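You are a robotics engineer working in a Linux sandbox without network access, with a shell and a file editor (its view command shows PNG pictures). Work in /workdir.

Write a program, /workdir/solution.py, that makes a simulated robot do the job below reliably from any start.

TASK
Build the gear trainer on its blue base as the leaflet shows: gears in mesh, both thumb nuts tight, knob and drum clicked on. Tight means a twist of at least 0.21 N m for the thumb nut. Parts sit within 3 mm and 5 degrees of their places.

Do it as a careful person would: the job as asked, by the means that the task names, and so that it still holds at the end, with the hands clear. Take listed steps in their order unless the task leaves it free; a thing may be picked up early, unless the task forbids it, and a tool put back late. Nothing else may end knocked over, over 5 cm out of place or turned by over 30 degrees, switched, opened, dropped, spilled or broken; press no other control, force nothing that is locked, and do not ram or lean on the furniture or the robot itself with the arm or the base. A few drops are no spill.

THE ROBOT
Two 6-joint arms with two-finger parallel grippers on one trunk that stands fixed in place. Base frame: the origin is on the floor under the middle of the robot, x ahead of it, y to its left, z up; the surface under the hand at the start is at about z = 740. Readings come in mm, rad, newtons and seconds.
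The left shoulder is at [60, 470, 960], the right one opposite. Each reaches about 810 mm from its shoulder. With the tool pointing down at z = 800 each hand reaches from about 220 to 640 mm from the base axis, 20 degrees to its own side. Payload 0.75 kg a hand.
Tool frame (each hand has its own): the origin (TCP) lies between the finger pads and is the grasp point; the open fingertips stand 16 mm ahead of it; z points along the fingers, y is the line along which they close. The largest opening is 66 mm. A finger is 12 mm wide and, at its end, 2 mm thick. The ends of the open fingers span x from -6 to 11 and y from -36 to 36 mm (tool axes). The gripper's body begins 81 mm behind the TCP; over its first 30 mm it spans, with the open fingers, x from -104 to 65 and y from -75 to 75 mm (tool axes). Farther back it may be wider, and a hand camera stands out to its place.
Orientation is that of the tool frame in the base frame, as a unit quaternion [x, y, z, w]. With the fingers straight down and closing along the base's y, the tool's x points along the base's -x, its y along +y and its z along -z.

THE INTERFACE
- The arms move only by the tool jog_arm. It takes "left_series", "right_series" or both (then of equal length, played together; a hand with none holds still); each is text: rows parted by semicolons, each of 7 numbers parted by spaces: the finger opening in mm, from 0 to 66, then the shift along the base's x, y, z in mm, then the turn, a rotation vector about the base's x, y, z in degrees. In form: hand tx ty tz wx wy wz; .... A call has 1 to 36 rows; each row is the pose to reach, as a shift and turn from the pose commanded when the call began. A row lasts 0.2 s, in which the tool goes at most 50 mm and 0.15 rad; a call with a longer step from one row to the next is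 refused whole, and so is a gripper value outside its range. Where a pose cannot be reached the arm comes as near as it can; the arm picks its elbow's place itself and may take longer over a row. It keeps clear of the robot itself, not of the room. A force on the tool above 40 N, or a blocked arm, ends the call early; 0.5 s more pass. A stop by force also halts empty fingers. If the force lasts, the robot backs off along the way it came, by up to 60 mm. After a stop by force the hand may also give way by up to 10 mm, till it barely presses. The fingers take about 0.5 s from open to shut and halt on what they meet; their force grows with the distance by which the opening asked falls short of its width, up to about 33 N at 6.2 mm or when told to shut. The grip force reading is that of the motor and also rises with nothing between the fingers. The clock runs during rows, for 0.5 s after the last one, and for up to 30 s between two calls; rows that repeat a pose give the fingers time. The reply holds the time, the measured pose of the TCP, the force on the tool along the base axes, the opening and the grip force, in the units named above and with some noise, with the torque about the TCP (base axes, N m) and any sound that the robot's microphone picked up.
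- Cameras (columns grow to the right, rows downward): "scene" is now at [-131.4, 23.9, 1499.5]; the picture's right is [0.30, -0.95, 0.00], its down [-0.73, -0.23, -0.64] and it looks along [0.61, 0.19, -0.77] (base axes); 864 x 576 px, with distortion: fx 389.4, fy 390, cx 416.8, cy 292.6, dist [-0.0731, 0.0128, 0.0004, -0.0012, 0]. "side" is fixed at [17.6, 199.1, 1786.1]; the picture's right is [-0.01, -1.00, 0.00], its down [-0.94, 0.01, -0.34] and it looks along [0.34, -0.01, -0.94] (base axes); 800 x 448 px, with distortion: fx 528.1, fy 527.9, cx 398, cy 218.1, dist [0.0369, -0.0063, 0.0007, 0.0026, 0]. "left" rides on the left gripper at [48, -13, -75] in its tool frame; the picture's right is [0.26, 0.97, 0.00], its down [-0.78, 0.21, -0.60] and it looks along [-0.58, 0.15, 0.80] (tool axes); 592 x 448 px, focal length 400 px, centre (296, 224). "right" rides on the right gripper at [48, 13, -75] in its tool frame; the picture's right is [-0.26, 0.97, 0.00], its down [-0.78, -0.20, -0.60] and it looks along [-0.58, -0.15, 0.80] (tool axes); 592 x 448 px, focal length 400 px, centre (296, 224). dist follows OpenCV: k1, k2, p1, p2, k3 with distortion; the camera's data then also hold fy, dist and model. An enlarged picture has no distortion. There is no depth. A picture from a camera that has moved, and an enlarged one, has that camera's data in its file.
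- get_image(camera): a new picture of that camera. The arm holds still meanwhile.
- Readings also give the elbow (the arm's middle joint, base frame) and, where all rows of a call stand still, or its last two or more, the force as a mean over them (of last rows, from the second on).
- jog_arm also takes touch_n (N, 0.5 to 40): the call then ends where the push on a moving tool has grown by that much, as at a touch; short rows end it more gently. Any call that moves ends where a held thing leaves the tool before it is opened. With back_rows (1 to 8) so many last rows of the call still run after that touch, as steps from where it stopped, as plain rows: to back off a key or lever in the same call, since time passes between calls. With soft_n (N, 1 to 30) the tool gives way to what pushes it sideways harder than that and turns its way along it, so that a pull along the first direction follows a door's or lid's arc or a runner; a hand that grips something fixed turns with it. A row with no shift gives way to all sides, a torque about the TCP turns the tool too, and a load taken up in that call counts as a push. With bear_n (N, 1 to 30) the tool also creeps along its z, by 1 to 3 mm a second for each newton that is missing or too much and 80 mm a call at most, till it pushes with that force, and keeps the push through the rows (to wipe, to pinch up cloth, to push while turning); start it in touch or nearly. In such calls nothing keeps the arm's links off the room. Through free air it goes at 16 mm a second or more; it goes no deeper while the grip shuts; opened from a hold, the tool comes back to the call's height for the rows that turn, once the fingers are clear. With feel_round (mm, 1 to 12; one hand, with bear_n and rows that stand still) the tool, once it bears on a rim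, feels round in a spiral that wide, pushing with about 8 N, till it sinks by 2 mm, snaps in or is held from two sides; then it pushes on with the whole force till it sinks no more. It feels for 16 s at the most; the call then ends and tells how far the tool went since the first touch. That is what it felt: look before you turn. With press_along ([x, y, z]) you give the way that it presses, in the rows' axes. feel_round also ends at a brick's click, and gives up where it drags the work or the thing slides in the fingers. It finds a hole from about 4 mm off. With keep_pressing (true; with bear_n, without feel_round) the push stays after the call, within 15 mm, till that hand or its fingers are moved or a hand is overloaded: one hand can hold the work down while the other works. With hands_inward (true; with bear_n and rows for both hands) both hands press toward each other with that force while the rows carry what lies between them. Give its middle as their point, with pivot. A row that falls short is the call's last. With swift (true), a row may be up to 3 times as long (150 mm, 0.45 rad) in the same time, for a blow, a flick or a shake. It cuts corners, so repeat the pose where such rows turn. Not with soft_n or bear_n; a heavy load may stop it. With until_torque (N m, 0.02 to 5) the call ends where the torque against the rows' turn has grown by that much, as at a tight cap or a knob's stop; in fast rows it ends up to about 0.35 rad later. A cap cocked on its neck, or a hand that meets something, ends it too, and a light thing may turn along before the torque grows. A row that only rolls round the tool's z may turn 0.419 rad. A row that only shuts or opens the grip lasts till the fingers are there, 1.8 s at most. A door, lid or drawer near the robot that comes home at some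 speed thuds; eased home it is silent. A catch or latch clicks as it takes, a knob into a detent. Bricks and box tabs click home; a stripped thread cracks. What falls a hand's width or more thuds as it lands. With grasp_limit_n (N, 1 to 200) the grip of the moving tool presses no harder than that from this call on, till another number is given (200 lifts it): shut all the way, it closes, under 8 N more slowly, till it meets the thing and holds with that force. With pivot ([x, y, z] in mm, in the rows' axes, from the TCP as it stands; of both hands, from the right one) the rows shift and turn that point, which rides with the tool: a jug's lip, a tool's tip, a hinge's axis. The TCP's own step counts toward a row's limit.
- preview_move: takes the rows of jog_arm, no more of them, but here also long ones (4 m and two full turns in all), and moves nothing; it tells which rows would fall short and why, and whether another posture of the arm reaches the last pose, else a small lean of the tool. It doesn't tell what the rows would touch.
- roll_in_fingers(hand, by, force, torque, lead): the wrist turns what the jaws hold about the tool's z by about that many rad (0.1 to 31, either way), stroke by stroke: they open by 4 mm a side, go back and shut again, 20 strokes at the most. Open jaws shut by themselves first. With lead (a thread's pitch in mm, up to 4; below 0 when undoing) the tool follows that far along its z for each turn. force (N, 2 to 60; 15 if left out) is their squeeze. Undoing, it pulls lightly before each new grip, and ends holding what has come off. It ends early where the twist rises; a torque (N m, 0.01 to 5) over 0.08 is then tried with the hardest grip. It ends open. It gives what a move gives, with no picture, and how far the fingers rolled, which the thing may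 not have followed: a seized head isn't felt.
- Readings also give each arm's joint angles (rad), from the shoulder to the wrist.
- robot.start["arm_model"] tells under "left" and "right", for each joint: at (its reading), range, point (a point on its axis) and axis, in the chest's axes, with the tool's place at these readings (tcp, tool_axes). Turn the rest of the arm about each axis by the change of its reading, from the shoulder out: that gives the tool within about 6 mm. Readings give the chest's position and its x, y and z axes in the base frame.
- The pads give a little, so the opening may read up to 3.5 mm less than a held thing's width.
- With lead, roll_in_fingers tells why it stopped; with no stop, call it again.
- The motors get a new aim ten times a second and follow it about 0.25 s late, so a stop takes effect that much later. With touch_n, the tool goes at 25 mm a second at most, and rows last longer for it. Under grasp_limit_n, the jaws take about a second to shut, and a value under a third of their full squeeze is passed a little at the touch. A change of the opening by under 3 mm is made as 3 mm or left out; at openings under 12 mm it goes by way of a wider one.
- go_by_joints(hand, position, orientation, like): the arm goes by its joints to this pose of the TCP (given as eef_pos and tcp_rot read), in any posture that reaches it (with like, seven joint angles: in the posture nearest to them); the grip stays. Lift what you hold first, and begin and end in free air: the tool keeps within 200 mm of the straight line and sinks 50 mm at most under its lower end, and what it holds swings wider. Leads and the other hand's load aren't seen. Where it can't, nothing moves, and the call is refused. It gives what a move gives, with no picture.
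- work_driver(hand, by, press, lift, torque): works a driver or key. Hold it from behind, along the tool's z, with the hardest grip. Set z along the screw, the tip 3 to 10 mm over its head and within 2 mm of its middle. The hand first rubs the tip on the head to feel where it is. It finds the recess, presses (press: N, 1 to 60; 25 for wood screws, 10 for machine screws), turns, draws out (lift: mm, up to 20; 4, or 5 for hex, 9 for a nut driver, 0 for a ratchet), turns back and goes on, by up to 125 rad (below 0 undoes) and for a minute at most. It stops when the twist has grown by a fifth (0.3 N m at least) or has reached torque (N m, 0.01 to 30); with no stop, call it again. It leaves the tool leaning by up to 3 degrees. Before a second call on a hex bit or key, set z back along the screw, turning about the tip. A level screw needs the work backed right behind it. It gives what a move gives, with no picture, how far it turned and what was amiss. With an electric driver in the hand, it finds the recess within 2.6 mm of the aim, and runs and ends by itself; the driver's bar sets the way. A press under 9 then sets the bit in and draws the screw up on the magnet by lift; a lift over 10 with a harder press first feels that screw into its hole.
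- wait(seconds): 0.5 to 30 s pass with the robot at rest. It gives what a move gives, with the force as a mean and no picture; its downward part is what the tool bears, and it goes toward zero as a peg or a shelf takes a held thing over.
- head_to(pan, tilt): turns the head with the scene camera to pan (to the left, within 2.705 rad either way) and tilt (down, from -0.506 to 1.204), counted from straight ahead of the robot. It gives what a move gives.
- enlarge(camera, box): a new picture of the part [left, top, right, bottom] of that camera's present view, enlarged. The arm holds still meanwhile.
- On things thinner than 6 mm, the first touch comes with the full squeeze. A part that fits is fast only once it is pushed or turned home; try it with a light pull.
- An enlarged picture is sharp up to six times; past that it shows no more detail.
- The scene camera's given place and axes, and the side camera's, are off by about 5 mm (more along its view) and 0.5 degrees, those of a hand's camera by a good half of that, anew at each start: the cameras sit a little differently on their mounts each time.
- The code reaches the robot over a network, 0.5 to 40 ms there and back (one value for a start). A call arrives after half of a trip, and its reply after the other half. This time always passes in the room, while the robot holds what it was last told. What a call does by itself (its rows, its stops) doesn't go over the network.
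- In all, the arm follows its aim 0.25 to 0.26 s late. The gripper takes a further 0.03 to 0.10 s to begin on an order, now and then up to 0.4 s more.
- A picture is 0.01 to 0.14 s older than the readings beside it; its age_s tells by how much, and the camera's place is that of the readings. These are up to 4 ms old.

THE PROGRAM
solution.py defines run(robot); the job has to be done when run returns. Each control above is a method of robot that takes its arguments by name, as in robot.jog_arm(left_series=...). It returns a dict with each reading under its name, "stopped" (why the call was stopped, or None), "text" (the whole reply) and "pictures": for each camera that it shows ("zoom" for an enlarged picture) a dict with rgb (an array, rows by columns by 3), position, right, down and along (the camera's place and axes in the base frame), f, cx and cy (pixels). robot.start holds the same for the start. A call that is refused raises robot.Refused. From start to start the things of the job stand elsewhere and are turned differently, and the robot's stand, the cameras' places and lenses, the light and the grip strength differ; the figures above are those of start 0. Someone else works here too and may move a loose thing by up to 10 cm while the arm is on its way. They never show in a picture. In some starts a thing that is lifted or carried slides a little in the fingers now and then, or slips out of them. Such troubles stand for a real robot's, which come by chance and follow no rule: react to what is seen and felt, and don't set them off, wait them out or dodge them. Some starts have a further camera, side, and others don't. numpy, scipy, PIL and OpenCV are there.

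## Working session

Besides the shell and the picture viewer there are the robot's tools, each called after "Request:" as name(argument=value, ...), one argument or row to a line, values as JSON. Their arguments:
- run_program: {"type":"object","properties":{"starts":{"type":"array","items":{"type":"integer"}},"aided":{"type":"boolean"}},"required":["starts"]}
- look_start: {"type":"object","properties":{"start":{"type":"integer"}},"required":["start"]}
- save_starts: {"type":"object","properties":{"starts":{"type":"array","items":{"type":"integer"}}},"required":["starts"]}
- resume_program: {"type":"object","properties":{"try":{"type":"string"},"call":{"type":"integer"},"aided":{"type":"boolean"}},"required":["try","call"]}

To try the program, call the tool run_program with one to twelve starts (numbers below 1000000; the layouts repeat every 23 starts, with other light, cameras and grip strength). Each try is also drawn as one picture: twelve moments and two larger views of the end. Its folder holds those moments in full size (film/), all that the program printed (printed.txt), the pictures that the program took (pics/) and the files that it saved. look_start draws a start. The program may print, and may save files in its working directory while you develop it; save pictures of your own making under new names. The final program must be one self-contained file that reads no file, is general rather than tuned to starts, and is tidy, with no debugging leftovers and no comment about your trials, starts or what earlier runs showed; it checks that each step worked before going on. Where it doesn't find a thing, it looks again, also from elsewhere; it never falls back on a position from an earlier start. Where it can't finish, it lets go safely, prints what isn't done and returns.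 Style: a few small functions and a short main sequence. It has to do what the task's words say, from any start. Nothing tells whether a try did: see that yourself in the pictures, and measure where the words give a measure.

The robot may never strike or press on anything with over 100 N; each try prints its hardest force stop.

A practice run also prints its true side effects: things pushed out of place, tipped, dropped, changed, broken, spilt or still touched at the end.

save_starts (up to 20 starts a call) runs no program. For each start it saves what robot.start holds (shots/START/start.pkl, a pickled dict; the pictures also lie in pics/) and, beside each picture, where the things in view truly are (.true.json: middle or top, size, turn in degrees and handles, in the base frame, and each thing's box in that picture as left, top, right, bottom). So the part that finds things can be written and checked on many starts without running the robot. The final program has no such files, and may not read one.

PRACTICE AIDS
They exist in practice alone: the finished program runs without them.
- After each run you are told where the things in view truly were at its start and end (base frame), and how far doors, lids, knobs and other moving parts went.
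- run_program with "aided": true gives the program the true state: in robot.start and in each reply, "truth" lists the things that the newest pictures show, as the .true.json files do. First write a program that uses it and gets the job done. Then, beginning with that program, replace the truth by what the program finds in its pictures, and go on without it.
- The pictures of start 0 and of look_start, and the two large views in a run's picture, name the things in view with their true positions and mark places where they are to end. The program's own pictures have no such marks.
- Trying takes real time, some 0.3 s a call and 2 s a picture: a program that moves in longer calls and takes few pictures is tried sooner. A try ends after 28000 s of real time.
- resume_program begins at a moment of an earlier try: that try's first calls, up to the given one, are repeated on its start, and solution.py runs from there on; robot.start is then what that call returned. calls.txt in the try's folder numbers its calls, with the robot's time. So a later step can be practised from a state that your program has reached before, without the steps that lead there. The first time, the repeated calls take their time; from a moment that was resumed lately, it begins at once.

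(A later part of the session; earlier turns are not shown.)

Request:
resume_program(
  try="019_start4",
  call=97,
)

```text
start 4: the program ran to its end; ended at 251 s after 31 calls; force stops 0; side effects: none; picture: runs/020_start4/film.png
truly, at the start (base frame, mm): brass bush middle [357.0, -13.0, 748.0], turned -100.0 degrees; brass bush middle [376.0, 121.0, 748.0], turned 128.0 degrees; brass bush middle [535.0, -51.0, 748.0], turned -79.0 degrees; brass bush middle [261.0, 256.0, 748.0], turned -17.0 degrees; brass bush middle [528.0, -187.0, 748.0], turned -116.0 degrees; brass bush middle [352.0, -98.0, 748.0], turned 131.0 degrees; red gear shaft middle [536.0, 4.0, 756.0], turned -37.0 degrees; white gear shaft middle [616.0, 176.0, 772.0], turned -143.0 degrees; green gear shaft middle [446.0, 234.0, 770.0], turned -146.0 degrees; bearing bridge middle [253.0, -9.0, 745.0], turned 77.0 degrees; spacer pillar middle [363.0, -168.0, 762.0], turned -8.0 degrees; spacer pillar middle [541.0, -533.0, 762.0], turned 147.0 degrees; thumb nut middle [368.0, -347.0, 747.0], turned 55.0 degrees; thumb nut middle [359.0, -287.0, 747.0], turned -55.0 degrees; hand knob middle [595.0, -278.0, 748.0], turned 81.0 degrees; output drum middle [599.0, -194.0, 748.0], turned 115.0 degrees
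truly, at the end (base frame, mm): brass bush middle [447.0, -92.0, 757.0], turned -110.0 degrees; brass bush middle [376.0, 121.0, 748.0], turned 128.0 degrees; brass bush middle [535.0, -51.0, 748.0], turned -79.0 degrees; brass bush middle [261.0, 256.0, 748.0], turned -17.0 degrees; brass bush middle [447.0, -188.0, 757.0], turned -111.0 degrees; brass bush middle [447.0, -140.0, 757.0], turned 119.0 degrees; red gear shaft middle [536.0, 4.0, 756.0], turned -37.0 degrees; white gear shaft middle [447.0, -140.0, 786.0], turned 180.0 degrees; green gear shaft middle [446.0, 234.0, 770.0], turned -146.0 degrees; bearing bridge middle [253.0, -9.0, 745.0], turned 77.0 degrees; spacer pillar middle [363.0, -168.0, 762.0], turned -8.0 degrees; spacer pillar middle [541.0, -533.0, 762.0], turned 147.0 degrees; thumb nut middle [368.0, -347.0, 747.0], turned 55.0 degrees; thumb nut middle [359.0, -287.0, 747.0], turned -55.0 degrees; hand knob middle [595.0, -278.0, 748.0], turned 81.0 degrees; output drum middle [599.0, -194.0, 748.0], turned 115.0 degrees
```

```bash
cd /workdir && ls src dev runs && wc -l src/*.py && cat src/b_things.py
```

```text
dev:
__pycache__
build.py
cal2.py
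cal3.py
cal4.py
cal5.py
calib.py
calib2.py
cam.py
dbg.py
dbg2.py
ed.py
hooks.py
kin.py
lg.sh
load.py
load0.py
loads.py
mont.py
moves.py
nut.py
offline.py
ov.py
planoff.py
res.sh
sagfit.py
scores.py
tr.sh
views.py
why.py

runs:
002_start0
003_start0
004_start0
005_start0
006_start0
007_start0
008_start0
009_start4
009_start5
009_start7
010_start2
010_start3
011_start2
012_start0
012_start1
012_start10
012_start11
012_start2
012_start3
012_start4
012_start5
012_start6
012_start7
012_start8
012_start9
013_start0
014_start0
014_start2
015_start2
016_start2
017_start0
017_start2
017_start3
018_start3
019_start0
019_start1
019_start2
019_start4
019_start5
019_start7
020_start4

src:
a_geometry.py
b_shapes.py
b_things.py
c_vision.py
d_bench.py
e_arm.py
f_plan.py
g_skills.py
h_job.py
   80 src/a_geometry.py
  121 src/b_shapes.py
   76 src/b_things.py
  241 src/c_vision.py
  203 src/d_bench.py
  249 src/e_arm.py
  200 src/f_plan.py
  267 src/g_skills.py
  255 src/h_job.py
 1692 total
# ---------------------------------------------------------------- the kit

PITCH, STUD = 48.0, 104.0       # from the middle of the base to the outer shafts and to the studs
PLATE = 18.0                    # the height of the base


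def bolted_block(shape, x, y, z):
    shape.deck = z
    shape.box((-x, -y, 0), (x, y, z), 3.0).box((-12, y, 0), (12, y + 22, 5), 3.0)
    return shape.box((-12, -y - 22, 0), (12, -y, 5), 3.0)


def base_shape():
    shape = bolted_block(Shape("base", "blue"), 45, 125, PLATE)
    for y in (-PITCH, 0, PITCH):
        mark = np.array([(-4.15, -9.15, 0), (4.15, -9.15, 0), (4.15, 9.15, 0), (-4.15, 9.15, 0)])
        shape.hole((0, y, PLATE), 9.15, 0).outline(mark + (-37.8, y, PLATE), Z, 1.0)
    for y in (-STUD, STUD):
        shape.turned([(4, PLATE, 0), (4, 85.3, 0.9), (0, 85.3, 0)], (0, y, 0), painted=False)
    return shape.paint(list(product((-22, 22), range(-120, 121, 20), [PLATE])), Z)


def rack_shape():
    shape = bolted_block(Shape("rack"), 70, 60, 22)
    for x, y in RACK_HOLES:
        shape.hole((x, y, 22), 6.5, 0)
    return shape


def leaflet_shape():
    face = np.array([(0, -211, 1), (0, 211, 1), (152, 211, 262), (152, -211, 262)], float)
    return Shape("leaflet").outline(face, unit(Z - 1.7 * X), 4.0).solid(np.r_[face, face[:2] + 304 * X])


def bridge_shape():
    holds = [(y, 5, 3, 36) for y in (0, -24, 24, -76, 76)]
    shape = Shape("bridge", "grey", period=180, holds=holds).box((-18, -120, 0), (18, 120, 10), 3.0)
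    for y, radius in ((-STUD, 4.45), (-PITCH, 9.3), (0, 9.3), (PITCH, 9.3), (STUD, 4.45)):
        shape.hole((0, y, 10), radius, 0.65)
    return shape.paint(list(product((-13, 13), range(-110, 111, 20), [10])), Z)


def shaft_shape(name, colour, length, tilts, period):
    holds = [(0, length - 11, 8, 12)] + [(0, 42, 7, 20)] * (colour == "red")
    profile = [(0, 0, 0), (6, 0, 1.1), (6, 16, 0), (10, 16, 0.8), (10, 50.4, 0.8), (6, 50.4, 0), (6, length, 1.1),
               (0, length, 0)]
    return Shape(name, colour, 1, tilts, period, holds).turned(profile, painted=False)


def flanged_shape(name, colour, count, bore, step, flange, height, bevel, tilts):
    profile = [(bore, 5, 0), (bore, 0, 1.1), (9, 0, 0.85), (9, step, 0), (flange, step, bevel), (flange, height, bevel),
               (bore, height, 1.1), (bore, height - 5, 0)]
    holds = [(0, (step + height) / 2, 2.7 if step > 5 else 5.5, 2 * flange)]
    return Shape(name, colour, count, tilts, 0, holds).turned(profile)


def cap_shape(name, colour, radius):
    profile = [(6, 5, 0), (6, 0, 1), (radius, 0, 0.65), (radius, 14, 0.4), (radius - 0.4, 14, 0),
               (radius - 0.4, 16.3, 0.7), (0, 16.3, 0)]
    return Shape(name, colour, 1, (0, 180, 90), 0, [(0, 9, 5.5, 2 * radius)]).turned(profile)


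RACK_HOLES = ((45, 0), (-45, 38), (-45, -38))
BASE, RACK, LEAFLET, BRIDGE = base_shape(), rack_shape(), leaflet_shape(), bridge_shape()
BUSH = flanged_shape("bush", "brass", 6, 6.2, 9, 13, 17, 0.75, (0, 180, 66, 90))
NUT = flanged_shape("thumb nut", "grey", 2, 4.5, 5, 13.5, 14, 0.3, (0, 180, 90))
WHITE = shaft_shape("white gear", "grey", 72, (0, 36, 126), 90).gear(20, 19, 28.6).gear(12, 34, 43.8)
RED = shaft_shape("red gear", "red", 85, (0, 104), 30).gear(12, 19, 28.6)
GREEN = shaft_shape("green gear", "green", 85, (0, 52, 124), 18).gear(20, 34, 43.8)
PILLAR = Shape("pillar", "black", 2, (0, 90), 0, [(0, 33, 8, 20)]).turned(
    [(4.4, 5, 0), (4.4, 0, 1.5), (10, 0, 0.45), (10, 43, 0.45), (4.4, 43, 1.5), (4.4, 38, 0)])
KNOB, DRUM = cap_shape("knob", "red", 20.7), cap_shape("drum", "green", 15.7)
GEARS = (WHITE, RED, GREEN)
PARTS = (BUSH, *GEARS, PILLAR, BRIDGE, NUT, KNOB, DRUM)
```

```bash
cd /workdir && cat src/f_plan.py
```

```text
# ---------------------------------------------------------------- planning

LOWEST, HIGHEST = np.array([[-2.9, -1.7, 0.2 + KINK, -2, 0.2, -2.85], [2.9, 1.205, 3, 2, 2.1, 2.85]])     # joint angles


def surface(corners, gap):
    """Points all over a four-sided patch."""
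    a, b, c, d = np.asarray(corners, float)
    u, v = (np.linspace(0, 1, int(length / gap) + 2) for length in (max(norm(b - a), norm(c - d)), norm(d - a)))
    u, v = (grid.reshape(-1, 1) for grid in np.meshgrid(u, v))
    return (a * (1 - u) + b * u) * (1 - v) + (d * (1 - u) + c * u) * v


@cache
def hand_points(gap):
    """Points on the fingertips, and points on the rest of the hand."""
    tips, rest = [], []
    for tip, knuckle, root in finger_sections(gap):
        middle = (tip + knuckle) / 2
        for points, one, other, pitch in ((tips, tip, middle, 4), (rest, middle, knuckle, 10), (rest, knuckle, root, 12)):
            points += [surface([one[k - 1], one[k], other[k], other[k - 1]], pitch) for k in range(4)]
    for low, high in (((-38, -75, -125), (38, 75, -81)), ((31, -30, -92), (65, 30, -58)),
                      ((-104, -25, -150), (-38, 25, -90)), ((-35, -35, -230), (35, 35, -125))):
        grid = np.stack(np.meshgrid(*map(np.linspace, low, high, np.subtract(high, low) // 16 + 2)), -1).reshape(-1, 3)
        rest.append(grid[((grid == low) | (grid == high)).any(1)])
    return [np.unique(np.concatenate(points).round(1), axis=0).astype(np.float32) for points in (tips, rest)]


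class Relief:
    """The heights of all that stands on the bench, widened a little and widened much."""
    CORNER, SIZE = np.array([50, -850]), np.array([950, 1700])

    def __init__(self, things):
        heights = np.full(self.SIZE, TABLE, np.float32)
        heights[:140] = 835                 # the robot's own deck
        for thing in things:
            cells = self.cells(apply(thing.frame, thing.shape.corners))
            patch = tuple(slice(low, high + 1) for low, high in zip(cells.min(0), cells.max(0)))
            points = np.dstack([*np.mgrid[patch] + self.CORNER[:, None, None], heights[patch]])
            heights[patch] = np.maximum(heights[patch], top_at([thing], points))
        self.maps = [cv2.dilate(heights, disc(width)) for width in (7, 17)]

    def cells(self, points):
        return np.clip((points[..., :2] - self.CORNER + 0.5).astype(np.int32), 0, self.SIZE - 1)

    def over(self, frames, points, wide=True, level=False):
        """For each frame, by how much the points that ride with it (or the table under them) are above everything."""
        result = []
        for batch in np.array_split(np.float32(frames), len(frames) // 1000 + 1):
            placed = np.float32(points) @ batch[:, :3, :3].swapaxes(1, 2) + batch[:, None, :3, 3]
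            cells = self.cells(placed)
            result.append(((TABLE if level else placed[..., 2]) - self.maps[wide][cells[..., 0], cells[..., 1]]).min(1))
        return np.concatenate(result)

    def room(self, tools, gap):
        tips, rest = hand_points(round(gap))
        return np.minimum(self.over(tools, tips, False), self.over(tools, rest) - 3)


def strain(arm, tools, leeway=0.0):
    """How awkward each pose is for the arm, or infinity where it can't work in it."""
    joints = arm.joints_for(tools)
    _, q2, q3, q4, q5, q6 = joints.T
    bend, lean = q3 - KINK, np.arccos(np.clip(-tools[:, 2, 2], -1, 1))
    able = ((joints > LOWEST - leeway) & (joints < HIGHEST + leeway)).all(1)
    cost = (30 * ramp(bend, 0.4, 0.2) + 2 * ramp(bend, 0.9, 0.4) ** 2 + (lean / 0.6) ** 2 + 0.3 * q4 ** 2 + 0.1 * q6 ** 2
            + 5 * ramp(q2, 1.12, 1.205) ** 2 + 3 * ramp(q5, 0.6, 0.2) + 2 * ramp(abs(q6), 2.4, 2.85)
            + 2 * ramp(-tools[:, 2, 0], 0.25, 0.8))
    return np.where(able, cost, np.inf)


def rate(arm, tools, relief, gap):
    """The cost of working at each pose with the fingers that far open."""
    cost = np.full(len(tools), np.inf)
    able = (abs(tools[:, 2, 1]) < 0.52) & (tools[:, 2, 2] < -0.36)
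    if not able.any():
        return cost
    cost[able] = strain(arm, tools[able]) + (tools[able, 2, 1] / 0.22) ** 2
    able = np.isfinite(cost)
    cost[able] += np.where(relief.room(tools[able], gap) > 0.3, 0, np.inf)
    return cost


@dataclass(eq=False)
class Grip:
    tool: np.ndarray        # in the part's frame
    width: float
    cost: float
    final: bool             # whether the part can be fitted in this grip


@cache
def grips(shape):
    """The ways to pinch a part, but for turns about its axis."""
    result = []
    pitches = range(-180, 180, 5) if shape is not BRIDGE else range(-50, 51, 10)
    for (y, z, reach, width), pitch, roll in product(shape.holds, pitches, (0, -7, 7) if shape is BRIDGE else [0]):
        sin, cos = np.sin(rad(pitch)), np.cos(rad(pitch))
        aside, deeper = 3.5 * np.clip(2.3 * sin * cos, -1, 1), 4 * sin ** 4
        lower = (reach - (5 - abs(aside)) * abs(sin) - deeper * abs(cos) - 0.2 * abs(roll)) * np.clip(2.5 * cos, -1, 1)
        tool = (shift(0, y, z - lower) @ spin(Z, 90) @ spin(X, roll) @ spin(Y, pitch) @ DOWN
                @ shift(*aside * X + deeper * Z - TIP))
        result.append(Grip(tool, width, (y / 20) ** 2 + abs(roll) / 3, abs(y) < 50))
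    return result


def alike(shape, frame, fine=True):
    """The frames that differ from a part's by a turn that doesn't matter to the fingers."""
    turns = (0, 180) if shape is BRIDGE else range(0, 360, 5 if fine else 30)
    if shape is not BRIDGE and abs(frame[2, 2]) < 0.98:
        frame = frame @ spin(Z, np.degrees(np.arctan2(-frame[2, 0], frame[2, 1])))
        turns = np.add.outer((0, 180), range(-30, 31, 10) if fine else [0]).ravel()
    return np.array([frame @ spin(Z, degrees) for degrees in turns])


def rate_grips(choices, shape, frames, relief, slack):
    """The cost of each choice of arm and grip for each frame of a part, and its tool pose for the first frame."""
    turned = [alike(shape, frame, len(frames) == 1) for frame in frames]
    starts, first, turned = np.cumsum([0, *map(len, turned[:-1])]), turned[0], np.concatenate(turned)
    costs = np.array([rate(arm, turned @ grip.tool, relief, min(grip.width + slack, WIDE)) + grip.cost / 2
                      for arm, grip in choices])
    tools = [first[cost[:len(first)].argmin()] @ grip.tool for cost, (_, grip) in zip(costs, choices)]
    return np.minimum.reduceat(costs, starts, axis=1).T, tools


def resting_places(bench, shape, relief):
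    """Frames in which a part can be put down for a new grip, and how risky each is."""
    places = np.array(list(product(range(260, 580, 45), np.arange(-360, 361, 45) + bench.base.frame[1, 3] / 2, [0])))
    ways = [lying(shape, tilt, heading, TABLE * Z).frame for tilt in shape.tilts
            for heading in (range(0, 180, 30) if shape is BRIDGE else range(0, 360, 45) if tilt % 180 else [0])]
    frames = np.array([shift(*place) @ way for way in ways for place in places])
    frames = frames[relief.over(frames, shape.points * 1.2 - 0.2 * shape.heart, level=True) >= 0]
    risks = np.where(frames[:, 2, 2] > 0.99, 8.0 * (shape in GEARS), 3.0)
    if shape in GEARS:
        holes = np.array([bench.rack.frame @ shift(x, y, 6) for x, y in RACK_HOLES])
        holes = holes[relief.over(holes, shape.points[shape.points[:, 2] > 17]) > 0]
        frames, risks = np.r_[frames, holes], np.r_[risks, np.zeros(len(holes))]
    return frames, risks


def pick_costs(arms, thing, things):
    """For each choice of arm and grip: the cost of picking a thing up, the tool's pose and the fingers' slack."""
    choices, relief = list(product(arms, grips(thing.shape))), Relief(things)
    (wide, wide_tools), (narrow, narrow_tools) = (rate_grips(choices, thing.shape, [thing.frame], relief, slack)
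                                                  for slack in (18, 9))
    return np.minimum(wide, narrow + 3)[0], [(one, 18) if roomy else (other, 9) for one, other, roomy
                                             in zip(wide_tools, narrow_tools, (wide <= narrow + 3)[0])]


@dataclass
class Leg:
    """One pick, and where the part then goes."""
    thing: Thing
    arm: Arm
    grip: Grip
    tool: np.ndarray
    slack: float
    target: np.ndarray
    cost: float
    last: bool


def plan(bench, thing, goal, later=None):
    """The first leg of the cheapest way to bring a part to its goal, with up to two changes of grip.

    If later lists what will be built before the part's turn, it's only brought to where it can wait.
    """
    shape = thing.shape
    choices = list(product(bench.arms, grips(shape)))
    picks, approaches = pick_costs(bench.arms, thing, bench.things)
    relief = Relief([other for other in bench.things if other is not thing] + (later or []))
    fits = 1.5 * rate_grips(choices, shape, [goal], relief, 6)[0] + [0 if grip.final else np.inf for _, grip in choices]
    onward, targets = fits + (0 if later is None else np.inf), goal[None]
    if np.isfinite(picks.min()) and (picks + onward).min() > 14:
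        frames, risks = resting_places(bench, shape, relief)
        stops = rate_grips(choices, shape, frames, relief, 22)[0]
        after = (stops + fits).min(1) + risks + 10
        after = np.minimum(after, (stops + (stops + after[:, None]).min(0)).min(1) + risks + 10)
        onward, targets = np.r_[onward, stops + after[:, None]], np.r_[targets, frames]
    total = picks + onward
    target, choice = np.unravel_index(total.argmin(), total.shape)
    return Leg(thing, *choices[choice], *approaches[choice], targets[target], total.min(), target == 0)


def in_the_way(bench, thing):
    """A loose neighbour that keeps the hands from a thing, or None."""
    near = sorted((other for other in bench.loose() if other is not thing), key=lambda other: norm(other.heart - thing.heart))
    for count in range(min(len(near), 4) + 1):
        if np.isfinite(pick_costs(bench.arms, thing, [t for t in bench.things if t not in near[:count]])[0].min()):
            return near[count - 1] if count else None


def shut_in_by(bench, part):
    """The loose things of other kinds that the hands could hardly get at once a part is fitted."""
    for thing in bench.loose():
        if thing.shape is not part.shape and norm(thing.heart - part.heart) < 320:
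            fixed = [other for other in bench.things if other is thing or not other.loose]
            after = pick_costs(bench.arms, thing, fixed + [part])[0].min()
            if after > 9 and after > pick_costs(bench.arms, thing, fixed)[0].min() + 3:
                yield thing
```

```bash
cd /workdir && cat src/g_skills.py
```

```text
# ---------------------------------------------------------------- moving about

TOUCH = np.zeros(3)         # as a force: the way may not be free, but no push is wanted


def raised(frame, height):
    return shift(0, 0, height) @ frame


def travel(arm, target, relief):
    """Goes up, across and down, high enough for the hand and what it holds."""
    start, goal, here = arm.joints, arm.joints_for(target), arm.tool
    way = target[:3, 3] - here[:3, 3]
    shares = np.r_[0, eased(int(max(norm(way) / 28, abs(goal - start).max() / 0.09)) + 2)]
    across = np.array([forward(arm.hand, start + (goal - start) * share + arm.errors[:6])[0] for share in shares])
    across[:, :3, 3] = here[:3, 3] + np.outer(shares, way)
    room = relief.room(across, max(arm.gap, arm.opening))
    if arm.load:
        room = np.minimum(room, relief.over(across @ arm.load.frame, arm.load.shape.points))
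    far = norm(way[:2]) > 100
    across[:, 2, 3] = max((across[:, 2, 3] + np.maximum(15 + 7 * far - room, 0)).max(), (TABLE + 115) * far)
    up, down = (between(a, b, eased(int(abs(a[2, 3] - b[2, 3]) / 18) + 2))
                for a, b in ((here, across[0]), (across[-1], target)))
    if not arm.follow([*up, *across, *down]):
        raise Failed(f"the {arm.hand} arm was stopped on its way: {arm.reply['stopped']}")


def parked(arm):
    return shift(300, -520 * SIDE[arm.hand], 1000) @ DOWN


def park(bench, busy=None):
    """Takes the arms, but for a busy one, out of each other's way and out of the scene camera's view."""
    for arm in bench.arms:
        if arm is not busy and norm((arm.tool - parked(arm))[:3, 3]) > 50:
            travel(arm, parked(arm), Relief(bench.things))


def pointing(arm, place, lean, roll=0):
    """A tool pose at a place, with the fingers down but leaning away from the shoulder."""
    outward = np.degrees(np.arctan2(*(place - shoulder(arm.hand))[1::-1]))
    return shift(*place) @ spin(Z, outward) @ spin(Y, -lean) @ spin(Z, roll) @ DOWN


def viewpoint(arm, place, relief, roll=0, distances=(150, 200, 250)):
    """The cost and the pose of the best stand for a hand whose camera is to see a place."""
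    tools = np.array([pointing(arm, place, lean, roll) @ shift(25, 0, -far)
                      for lean, far in product(range(0, 61, 10), distances)])
    costs = strain(arm, tools) + norm(tools[:, :3, 3] - place, axis=1) / 50
    costs[relief.room(tools, WIDE) < 30] = np.inf
    return costs.min(), tools[costs.argmin()]


def calibrate(bench, arm):
    """Looks at the base from three sides, to find the errors of the arm's readings and of its camera's mount."""
    park(bench, arm)
    relief, seen = Relief(bench.things), 0
    for roll in (0, 75, -75, 35, -35):
        cost, tool = viewpoint(arm, bench.base.heart, relief, roll)
        if np.isfinite(cost) and seen < 3:
            travel(arm, tool, relief)
            view = arm.view()
            if not seen:
                arm.find_mount([view])
            seen += all(arm.sight(view, bench.base, FIXED, bench.things).thing for _ in range(2))
    note("calibrated", arm.hand, np.degrees(arm.errors[:6]), arm.errors[6:12], "sd", np.sqrt(np.diag(arm.doubt)) * np.r_[[57.3] * 6, [1] * 6, [57.3] * 3])  #dev
    if not seen:
        raise Failed(f"the {arm.hand} hand's camera doesn't find the base")


def look_from_over(bench, place, distances):
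    """Takes the hand that suits best to where its camera sees a place. Gives its arm, or None."""
    relief = Relief(bench.things)
    (cost, tool), arm = min(((viewpoint(arm, place, relief, 0, distances), arm) for arm in bench.arms),
                            key=lambda choice: choice[0][0])
    if np.isfinite(cost):
        park(bench, arm)
        arm.opening = WIDE
        travel(arm, tool, relief)
        return arm


def look_round(bench):
    """Looks for missing parts: with the scene camera, then from place to place with the hands' cameras."""
    park(bench)
    bench.survey()
    for y, x in product((0, 170, 340, -170, -340), (120, -120)):
        if not any(map(bench.missing, PARTS)):
            return
        note("look round", [shape.name for shape in PARTS if bench.missing(shape)], x, y)  #dev
        if arm := look_from_over(bench, apply(bench.base.frame, (x, y, 0)), (230, 280)):
            bench.search([arm.view()], arm.blockers())


# ---------------------------------------------------------------- handling parts

def turned_like(thing, frame):
    """A part's frame, turned about its own z to be as like another frame as can be, unless that turn matters."""
    if thing.shape is BRIDGE:
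        return max(alike(BRIDGE, thing.frame), key=lambda turned: turned[:3, 0] @ frame[:3, 0])
    return pose(turn_between(frame[:3, 2], thing.frame[:3, 2]) @ frame[:3, :3], thing.frame[:3, 3])


def home_in(arm, target, tolerance):
    """Goes to a pose again and again, till the joints' friction leaves only a small miss."""
    for attempt in range(6):
        arm.move(target, 6)
        miss = norm((arm.tool - target)[:3, 3] * (1, 1, 0.6))
        if miss < tolerance * (1 + attempt / 5):
            return
    if miss > 4:
        raise Failed(f"the {arm.hand} hand can't get to its place")


def pick(bench, leg):
    """Looks at a part from afar and from close by, and pinches it."""
    arm, thing, tool = leg.arm, leg.thing, leg.tool
    park(bench, arm)
    relief = Relief(bench.things)
    arm.opening = min(leg.grip.width + leg.slack, WIDE)
    for back, up, across in ((90, 0, 4), (0, 22, 1)):
        lookout = raised(tool, up) @ shift(0, 0, -back)
        travel(arm, raised(lookout, max(15 - relief.room(lookout[None], arm.opening)[0], 0)), relief)
        level = thing.tilt % 178 < 2
        doubt = spread([across, across, 0.3, 0.2, 0.2, 5] if level else [across, across, 1.5, 4, 4, 6])
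        view = arm.view()
        seen = arm.sight(view, thing, doubt, bench.things, 5 * across).thing
        if seen is None:
            bench.things.remove(thing)
            bench.ghosts.append(thing)
            bench.search([view], arm.blockers())
            raise Failed(f"the {thing.shape.name} isn't where it was")
        tool = turned_like(seen, thing.frame) @ inv(thing.frame) @ tool
        thing.frame = seen.frame
    home_in(arm, raised(tool, 12), 2.5)
    home_in(arm, tool, 1.3)
    load = inv(arm.tool) @ thing.frame
    off_middle = apply(load, apply(inv(thing.frame) @ tool, TIP))[1]
    arm.set_fingers(0)
    note("gripped", thing.shape.name, "gap", arm.gap, "force", arm.reading("gripper_force"), "in tool", load[:3, 3], "planned", inv(leg.grip.tool)[:3, 3])  #dev
    bench.things.remove(thing)
    if not -4.5 < arm.gap - leg.grip.width < 2:
        arm.set_fingers(leg.grip.width + leg.slack)
        raise Failed(f"the fingers missed the {thing.shape.name}")
    arm.load = replace(thing, frame=shift(0, -off_middle, 0) @ load)


def bring(arm, frame, pace=6, force=None, **options):
    return arm.move(frame @ inv(arm.load.frame), pace, force, **options)


def height_over(arm, frame):
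    return arm.held.frame[2, 3] - frame[2, 3]


def best_turn(arm, goal, relief):
    """The held part's goal, turned about its own z so as to suit the hand."""
    goals = np.array([goal @ spin(Z, degrees) for degrees in range(0, 360, 180 if arm.load.shape is BRIDGE else 5)])
    tools = goals @ inv(arm.load.frame)
    clash = np.maximum(0.3 - relief.room(tools, arm.gap + 6), 0)
    costs = strain(arm, tools, 0.02) + (tools[:, 2, 1] / 0.22) ** 2 + 10 * (clash > 0) + 20 * clash
    note("turn", costs.min(), "clash", clash[costs.argmin()])  #dev
    if costs.min() > 120:
        raise Failed(f"the {arm.load.shape.name} can't be put down in this grip")
    return goals[costs.argmin()]


def hover(bench, arm, goal, heights):
    """Brings the held part over a goal at falling heights, looking at each. Gives the goal turned like the part."""
    relief, grip = Relief(bench.things), arm.load.frame
    goal = best_turn(arm, goal, relief)
    for height in heights:
        target = raised(goal, height) @ inv(arm.load.frame)
        travel(arm, target, relief) if height == heights[0] else home_in(arm, target, 2.5)
        view, rack = arm.view(), bench.rack
        arm.take_bearing(view, bench.base, bench.things)
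        if norm(goal[:3, 3] - rack.heart) < 62:
            seen = arm.sight(view, rack, spread([1.5, 1.5, 0.3, 0.1, 0.1, 0.7]), bench.things).thing or rack
            goal, rack.frame = seen.frame @ inv(rack.frame) @ goal, seen.frame
        if not arm.sight_load(view, bench.things):
            raise Failed(f"the {arm.load.shape.name} isn't to be seen in the fingers")
        slid = step_between(grip, arm.load.frame, TIP)
        if norm(slid[:3]) > 3.5 or angle(grip[:3, 2], arm.load.frame[:3, 2]) > 6:
            return hover(bench, arm, goal, heights)
        goal = turned_like(replace(arm.load, frame=goal), arm.held.frame)
    return goal


def jiggle(arm, frame, radius):
    """Twists the held part to and fro about a frame, and leads it round a small circle."""
    twist = {RED: 20, GREEN: 12, BRIDGE: 1}.get(arm.load.shape, 5)
    sways = np.sin(np.linspace(0, np.pi, 20))[:, None] ** 0.5 * circle(20)
    frames = [shift(*radius * sway) @ frame @ spin(Z, twist * sway[1]) for sway in np.nan_to_num(sways)]
    arm.follow([frame @ inv(arm.load.frame) for frame in frames], TOUCH)


def sink(arm, goal, entry):
    """Lowers the held part in stages, and jiggles it where it sticks. Tells whether it got down."""
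    for height in [*np.arange(entry - 4.5, 4, -11), -3]:
        bring(arm, raised(goal, height), 3, TOUCH)
        for radius in (0, 2, None):
            left = height_over(arm, goal)
            note("sink", "aim", height, "at", step_between(goal, arm.held.frame, goal[:3, 3]) * (1, 1, 1, 57.3, 57.3, 57.3), "F", arm.reading("contact_force"))  #dev
            if left < max(height + 2.5 + 2 * (height < entry - 10), 2.2):
                break
            if radius is None:
                return left < min(4.5, entry - 3)
            felt = shift(*(arm.held.frame - goal)[:2, 3], 0) @ goal
            jiggle(arm, raised(goal if radius else felt, max(height, left - 5)), radius)
            goal = felt if arm.load.shape is PILLAR and left < entry - 4 else goal
            bring(arm, raised(goal, height), 3, TOUCH)
    return True


def insert(bench, arm, goal, entry):
    """Fits the held part, which meets its hole or shaft at the height entry. Gives the frame that it ends in."""
    for aside in (np.zeros(3), *1.8 * circle(3)):
        goal = hover(bench, arm, goal, (entry + 24, entry + 10))
        home_in(arm, shift(*aside) @ raised(goal, entry + 2.5) @ inv(arm.load.frame), 0.7)
        if sink(arm, shift(*aside) @ goal, entry):
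            return goal
        bring(arm, raised(goal, entry + 24), 5)
    raise Failed(f"the {arm.load.shape.name} doesn't go in")


def release(bench, arm, frame):
    """Lets go of the held part, which is expected to stay in the frame, and rises from it."""
    thing = replace(arm.load, frame=frame)
    arm.move(arm.tool, force=TOUCH)
    arm.load = None
    arm.set_fingers(arm.gap + 10)
    bench.things.append(thing)
    arm.move(raised(arm.tool, 25), 8)
    return thing


def set_down(bench, arm, frame):
    """Puts the held part on the table or into the rack."""
    if frame[2, 2] > 0.99 and frame[2, 3] > TABLE + 3:
        return release(bench, arm, insert(bench, arm, frame, 16))
    frame = hover(bench, arm, frame, (28, 14))
    home_in(arm, raised(frame, 4) @ inv(arm.load.frame), 2)
    bring(arm, raised(frame, -2), 2, TOUCH)
    return release(bench, arm, frame)


def set_aside(bench, arm):
    """Puts whatever the hand holds down in the best place there is."""
    shape, relief = arm.load.shape, Relief(bench.things)
    frames, risks = resting_places(bench, shape, relief)
    across = arm.load.frame[1]          # the line along which the fingers close, in the part's frame
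    grip = Grip(spin(Z, -np.degrees(np.arctan2(across[1], across[0]))) @ inv(arm.load.frame), arm.gap, 0, False)
    costs = rate_grips([(arm, grip)], shape, frames, relief, 12)[0][:, 0] + risks
    set_down(bench, arm, frames[costs.argmin()])


def look_at(bench, arm, thing, rises=(0,)):
    """Looks for a part on the trainer, at several heights over where it should be. Gives it as seen, or None."""
    view = arm.view()
    arm.take_bearing(view, bench.base, bench.things)
    doubt = spread([0.7, 0.7, 5, 1.5, 1.5, 1 if thing.shape is BRIDGE else 8])
    others = [other for other in bench.things if other is not thing]
    guesses = [replace(turned, frame=raised(turned.frame, rise)) for turned in phases(thing) for rise in rises]
    guess = guesses[np.argmax([slide(view, guess, 3, others + arm.blockers()).score for guess in guesses])]
    return arm.sight(view, guess, doubt, others, least=0.33).thing
```

```bash
cd /workdir && cat src/h_job.py
```

```text
# ---------------------------------------------------------------- fastening

THREAD = 1.25       # the studs' pitch
STROKE = 155        # how far the wrist rolls to either side, in degrees
FIRM = 0.36         # a twist in N m that leaves a nut tight, with the wrist's friction to spare


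def stand_over(bench, thing, place, opening):
    """Brings the hand that suits best over a place on a fitted part, and looks at it. Gives the arm and its lean."""
    choices = list(product(bench.arms, (0, 2, 4, 6) if thing.shape is NUT else range(0, 36, 5)))
    tools = [raised(pointing(arm, place, lean), 22) @ shift(*-TIP) for arm, lean in choices]
    costs = [strain(arm, tool[None])[0] + 6 * lean * (thing.shape is NUT) for (arm, lean), tool in zip(choices, tools)]
    if not np.isfinite(min(costs)):
        raise Failed(f"no hand reaches the {thing.shape.name}")
    arm, lean = choices[np.argmin(costs)]
    note("over", thing.shape.name, arm.hand, lean, min(costs))  #dev
    park(bench, arm)
    arm.opening = opening
    travel(arm, tools[np.argmin(costs)], Relief(bench.things))
    if look_at(bench, arm, thing, (-4, 0, 4)) is None:
        raise Failed(f"the {thing.shape.name} isn't to be seen on the trainer")
    return arm, lean


def twist_home(arm):
    """Twists the held nut on by degrees, till it resists well. Gives the twist that it has borne."""
    borne = 0.0
    for _ in range(6):
        arm.jog([arm.aim @ spin(Z, 1.3)] * 3)
        borne = max(borne, arm.reading("ft_torque")[2])
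        note("twist", arm.roll, "T", arm.reading("ft_torque") * 100, "gap", arm.gap)  #dev
        if borne > FIRM:
            break
    return borne


def screw_on(arm, nut, home, at):
    """Turns the held nut till the wrist is at its end or the nut resists. Gives the twist that it has borne."""
    while arm.roll < STROKE - 8 and arm.gap > 24:
        start, height = arm.roll, (nut.frame - home)[2, 3]
        turns = np.cumsum(np.minimum(0.3 * np.arange(1, 22) ** 1.7, 7.5 if height > 2 else 4.5))
        free = arm.follow([at(start + turned, height - 1.5 - THREAD * turned / 360)
                           for turned in np.unique(np.minimum(turns, STROKE - start))], TOUCH, until_torque=0.15)
        nut.frame = raised(home, max(height - THREAD * (arm.roll - start) / 360, 0))
        note("stroke", 0, "to", arm.roll, "height", height, "felt", apply(arm.tool, TIP)[2] - home[2, 3] - 4.5, "T", arm.reading("ft_torque") * 100, "gap", arm.gap, "free", free)  #dev
        if (not free or arm.reading("ft_torque")[2] > 0.17) and (borne := twist_home(arm)) > 0.2:
            return borne
    return 0.0


def tighten(bench, nut, home):
    """Turns a nut down its stud, stroke by stroke. Tells whether it ends on the bridge and tight."""
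    arm, lean = stand_over(bench, nut, apply(nut.frame, 4.5 * Z), 42)

    def at(roll, rise):
        return pointing(arm, apply(home, (4.5 + rise) * Z), lean, -roll) @ shift(*-TIP)

    twists, tight, held = [], False, True
    while held and not tight and len(twists) < 13:
        height = (nut.frame - home)[2, 3]
        arm.follow([at(roll, height + 5) for roll in np.linspace(arm.roll, -STROKE, int(arm.roll + STROKE) // 8 + 3)])
        home_in(arm, at(-STROKE, height), 1.6)
        arm.set_fingers(0)
        twists.append(screw_on(arm, nut, home, at))
        tight, held = twists[-1] > FIRM or sum(twist > 0.27 for twist in twists) > 2, arm.gap > 24
        arm.set_fingers(42)
    arm.move(raised(arm.tool, 20), 8)
    seen = look_at(bench, arm, nut, (-3, 0, 3))
    note("FAST", tight, np.array(twists) * 100, "counted", (nut.frame - home)[2, 3], "seen", seen and (seen.frame - home)[:3, 3])  #dev
    return tight and seen is not None and min(seen.frame[2, 3], nut.frame[2, 3]) < home[2, 3] + 2.5


def click_on(bench, cap, home):
    """Presses on the knob or the drum with the shut fingers, harder and harder, till it snaps on."""
    def snapped():
        return any(norm(place - cap.heart) < 40 for arm in bench.arms for place in arm.snaps)

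    if not snapped():
        top = apply(cap.frame, 17 * Z)
        arm, lean = stand_over(bench, cap, top, WIDE)
        tool = pointing(arm, top, lean) @ shift(*-TIP)
        arm.set_fingers(0)
        home_in(arm, raised(tool, 5), 1.2)
        for force in (0, 8, 15, 21, 26, 30, 36, 46):
            free = arm.move(raised(tool, -3), 2, -force * Z)
            note("push", force, apply(arm.tool, TIP) - top, arm.reading("contact_force"), arm.reply["stopped"])  #dev
            if snapped() or not free:
                break
        arm.move(raised(tool, 20), 5, TOUCH)
    return snapped()


# ---------------------------------------------------------------- the job

MOST_TROUBLES = 6       # in one step


@dataclass
class Step:
    shape: Shape
    y: float                    # along the base
    z: float                    # to which the part's underside sinks without force
    meets: float                # the height at which it meets its hole or shaft
    fasten: callable = None
    home: float = None          # the height at which it is fast
    fitted: Thing = None

    def part(self, bench):
        return Thing(self.shape, bench.base.frame @ shift(0, self.y, self.z))


def leaflet_steps():
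    return [
        *(Step(BUSH, y, 9, 18) for y in (0, PITCH, -PITCH)),
        Step(WHITE, 0, 10, 26), Step(RED, PITCH, 10, 26), Step(GREEN, -PITCH, 10, 26),
        *(Step(PILLAR, y, 18, 85.3) for y in (STUD, -STUD)),
        Step(BRIDGE, 0, 61, 85.3),
        Step(BUSH, 0, 62, 82), Step(BUSH, PITCH, 62, 95), Step(BUSH, -PITCH, 62, 95),
        *(Step(NUT, y, 78.5, 85.3, tighten, 71) for y in (STUD, -STUD)),
        Step(KNOB, PITCH, 83.5, 95, click_on, 82.5), Step(DRUM, -PITCH, 83.5, 95, click_on, 82.5),
    ]


def move_to_wait(bench, thing, todo):
    """Takes a part to where it can wait for its turn. Tells whether there was a way."""
    its_turn = max(k for k, step in enumerate(todo) if step.shape is thing.shape)
    *later, part = (step.part(bench) for step in todo[:its_turn + 1])
    leg = plan(bench, thing, part.frame, later)
    note("WAIT", thing.shape.name, thing.heart, leg.arm.hand, leg.cost, leg.target[:3, 3])  #dev
    if np.isfinite(leg.cost):
        pick(bench, leg)
        set_down(bench, leg.arm, leg.target)
    return np.isfinite(leg.cost)


def fetch(bench, todo):
    """Gets the next step's part into a hand that can fit it, by as many changes of grip as that takes."""
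    part = todo[0].part(bench)
    for _ in range(8):
        if not bench.loose(part.shape):
            raise Failed(f"no {part.shape.name} is to be found")
        leg = min((plan(bench, thing, part.frame) for thing in bench.loose(part.shape)), key=lambda leg: leg.cost)
        note("LEG", part.shape.name, todo[0].y, leg.thing.heart, "tilt", leg.thing.tilt, leg.arm.hand, leg.cost, "last" if leg.last else leg.target[:3, 3], "lean", angle(leg.tool[:3, 2], -Z) * np.sign(leg.tool[2, 0]), "slack", leg.slack)  #dev
        if not np.isfinite(leg.cost):
            obstacles = filter(None, (in_the_way(bench, thing) for thing in bench.loose(part.shape)))
            if not any(move_to_wait(bench, obstacle, todo) for obstacle in obstacles):
                break
            continue
        pick(bench, leg)
        if leg.last:
            return leg.arm
        set_down(bench, leg.arm, leg.target)
    raise Failed(f"no hand can bring the {part.shape.name} to its place")


def check_place(bench, arm, step, rises=(0,)):
    """Looks whether a step's part is in its place, and notes it as fitted, as still loose or as missing."""
    part = step.part(bench)
    seen = look_at(bench, arm, part, rises)
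    if seen:
        aside, rise = norm((seen.heart - part.heart)[:2]), (seen.heart - part.heart)[2]
        seen.loose = aside > 2.5 or seen.tilt > 4 or rise > (4 if step.fasten else 2.5)
        note("NOT HOME" if seen.loose else "DONE", step.shape.name, aside, rise, seen.tilt)  #dev
        step.fitted = None if seen.loose else part
        bench.things.append(step.fitted or seen)


def fit_part(bench, todo):
    """Puts the next step's part in its place, after fetching any parts that it would shut in."""
    step, part = todo[0], todo[0].part(bench)
    for thing in list(shut_in_by(bench, part)):
        if obstacle := in_the_way(bench, thing):
            move_to_wait(bench, obstacle, todo)
        move_to_wait(bench, thing, todo)
    arm = fetch(bench, todo)
    bench.things.remove(release(bench, arm, insert(bench, arm, part.frame, step.meets - step.z)))
    check_place(bench, arm, step)
    if not step.fitted:
        raise Failed(f"the {step.shape.name} isn't in its place")


def fasten_part(bench, step):
    home = bench.base.frame @ shift(0, step.y, step.home)
    if not step.fasten(bench, step.fitted, home):
        raise Failed(f"the {step.shape.name} isn't fast")
    step.fitted.frame = home


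def empty_hands(bench):
    for arm in bench.arms:
        if arm.load:
            set_aside(bench, arm)


def recover(bench, step):
    """Empties the hands and finds lost parts, which may also have dropped into their place."""
    empty_hands(bench)
    if bench.missing(step.shape) and not step.fitted:
        part = step.part(bench)
        if arm := look_from_over(bench, part.heart, (90, 120, 150)):
            check_place(bench, arm, step, np.arange(0, step.meets - step.z + 3, 4))
    if any(map(bench.missing, PARTS)):
        look_round(bench)


def build(bench, todo):
    """Works the steps off the list, trying each of them several times."""
    troubles = 0
    while todo:
        checkpoint(bench, todo)  #dev
        try:
            if troubles:
                recover(bench, todo[0])
            if not todo[0].fitted:
                fit_part(bench, todo)
            if todo[0].fasten:
                fasten_part(bench, todo[0])
            todo.pop(0)
            troubles = 0
        except (Failed, bench.robot.Refused) as trouble:
            print("Trying again:", trouble)
            note("TROUBLE", trouble)  #dev
            troubles += 1
            if troubles > MOST_TROUBLES:
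                raise


def get_ready(bench):
    """Clears the view, finds the base and the parts, and calibrates both arms against the base."""
    for arm in bench.arms:
        arm.move(parked(arm), 28)
    bench.find_fixtures()
    bench.survey()
    for arm in bench.arms:
        calibrate(bench, arm)
    if any(map(bench.missing, PARTS)):
        look_round(bench)


def withdraw(bench):
    """Puts down whatever is still held, and takes the hands clear."""
    for action in (empty_hands, empty_hands, park, park):
        with suppress(Failed, bench.robot.Refused):
            action(bench)


def run(robot):
    bench, todo = Bench(robot, [Arm(robot, hand) for hand in HANDS]), leaflet_steps()
    try:
        get_ready(bench)
        build(bench, todo)
    except (Failed, robot.Refused) as trouble:
        print(f"Not finished, as {trouble}. Still to do:", ", ".join(step.shape.name for step in todo))
    withdraw(bench)
    bench.zoom(bench.base.heart, (70, 150, 110))  #dev
```

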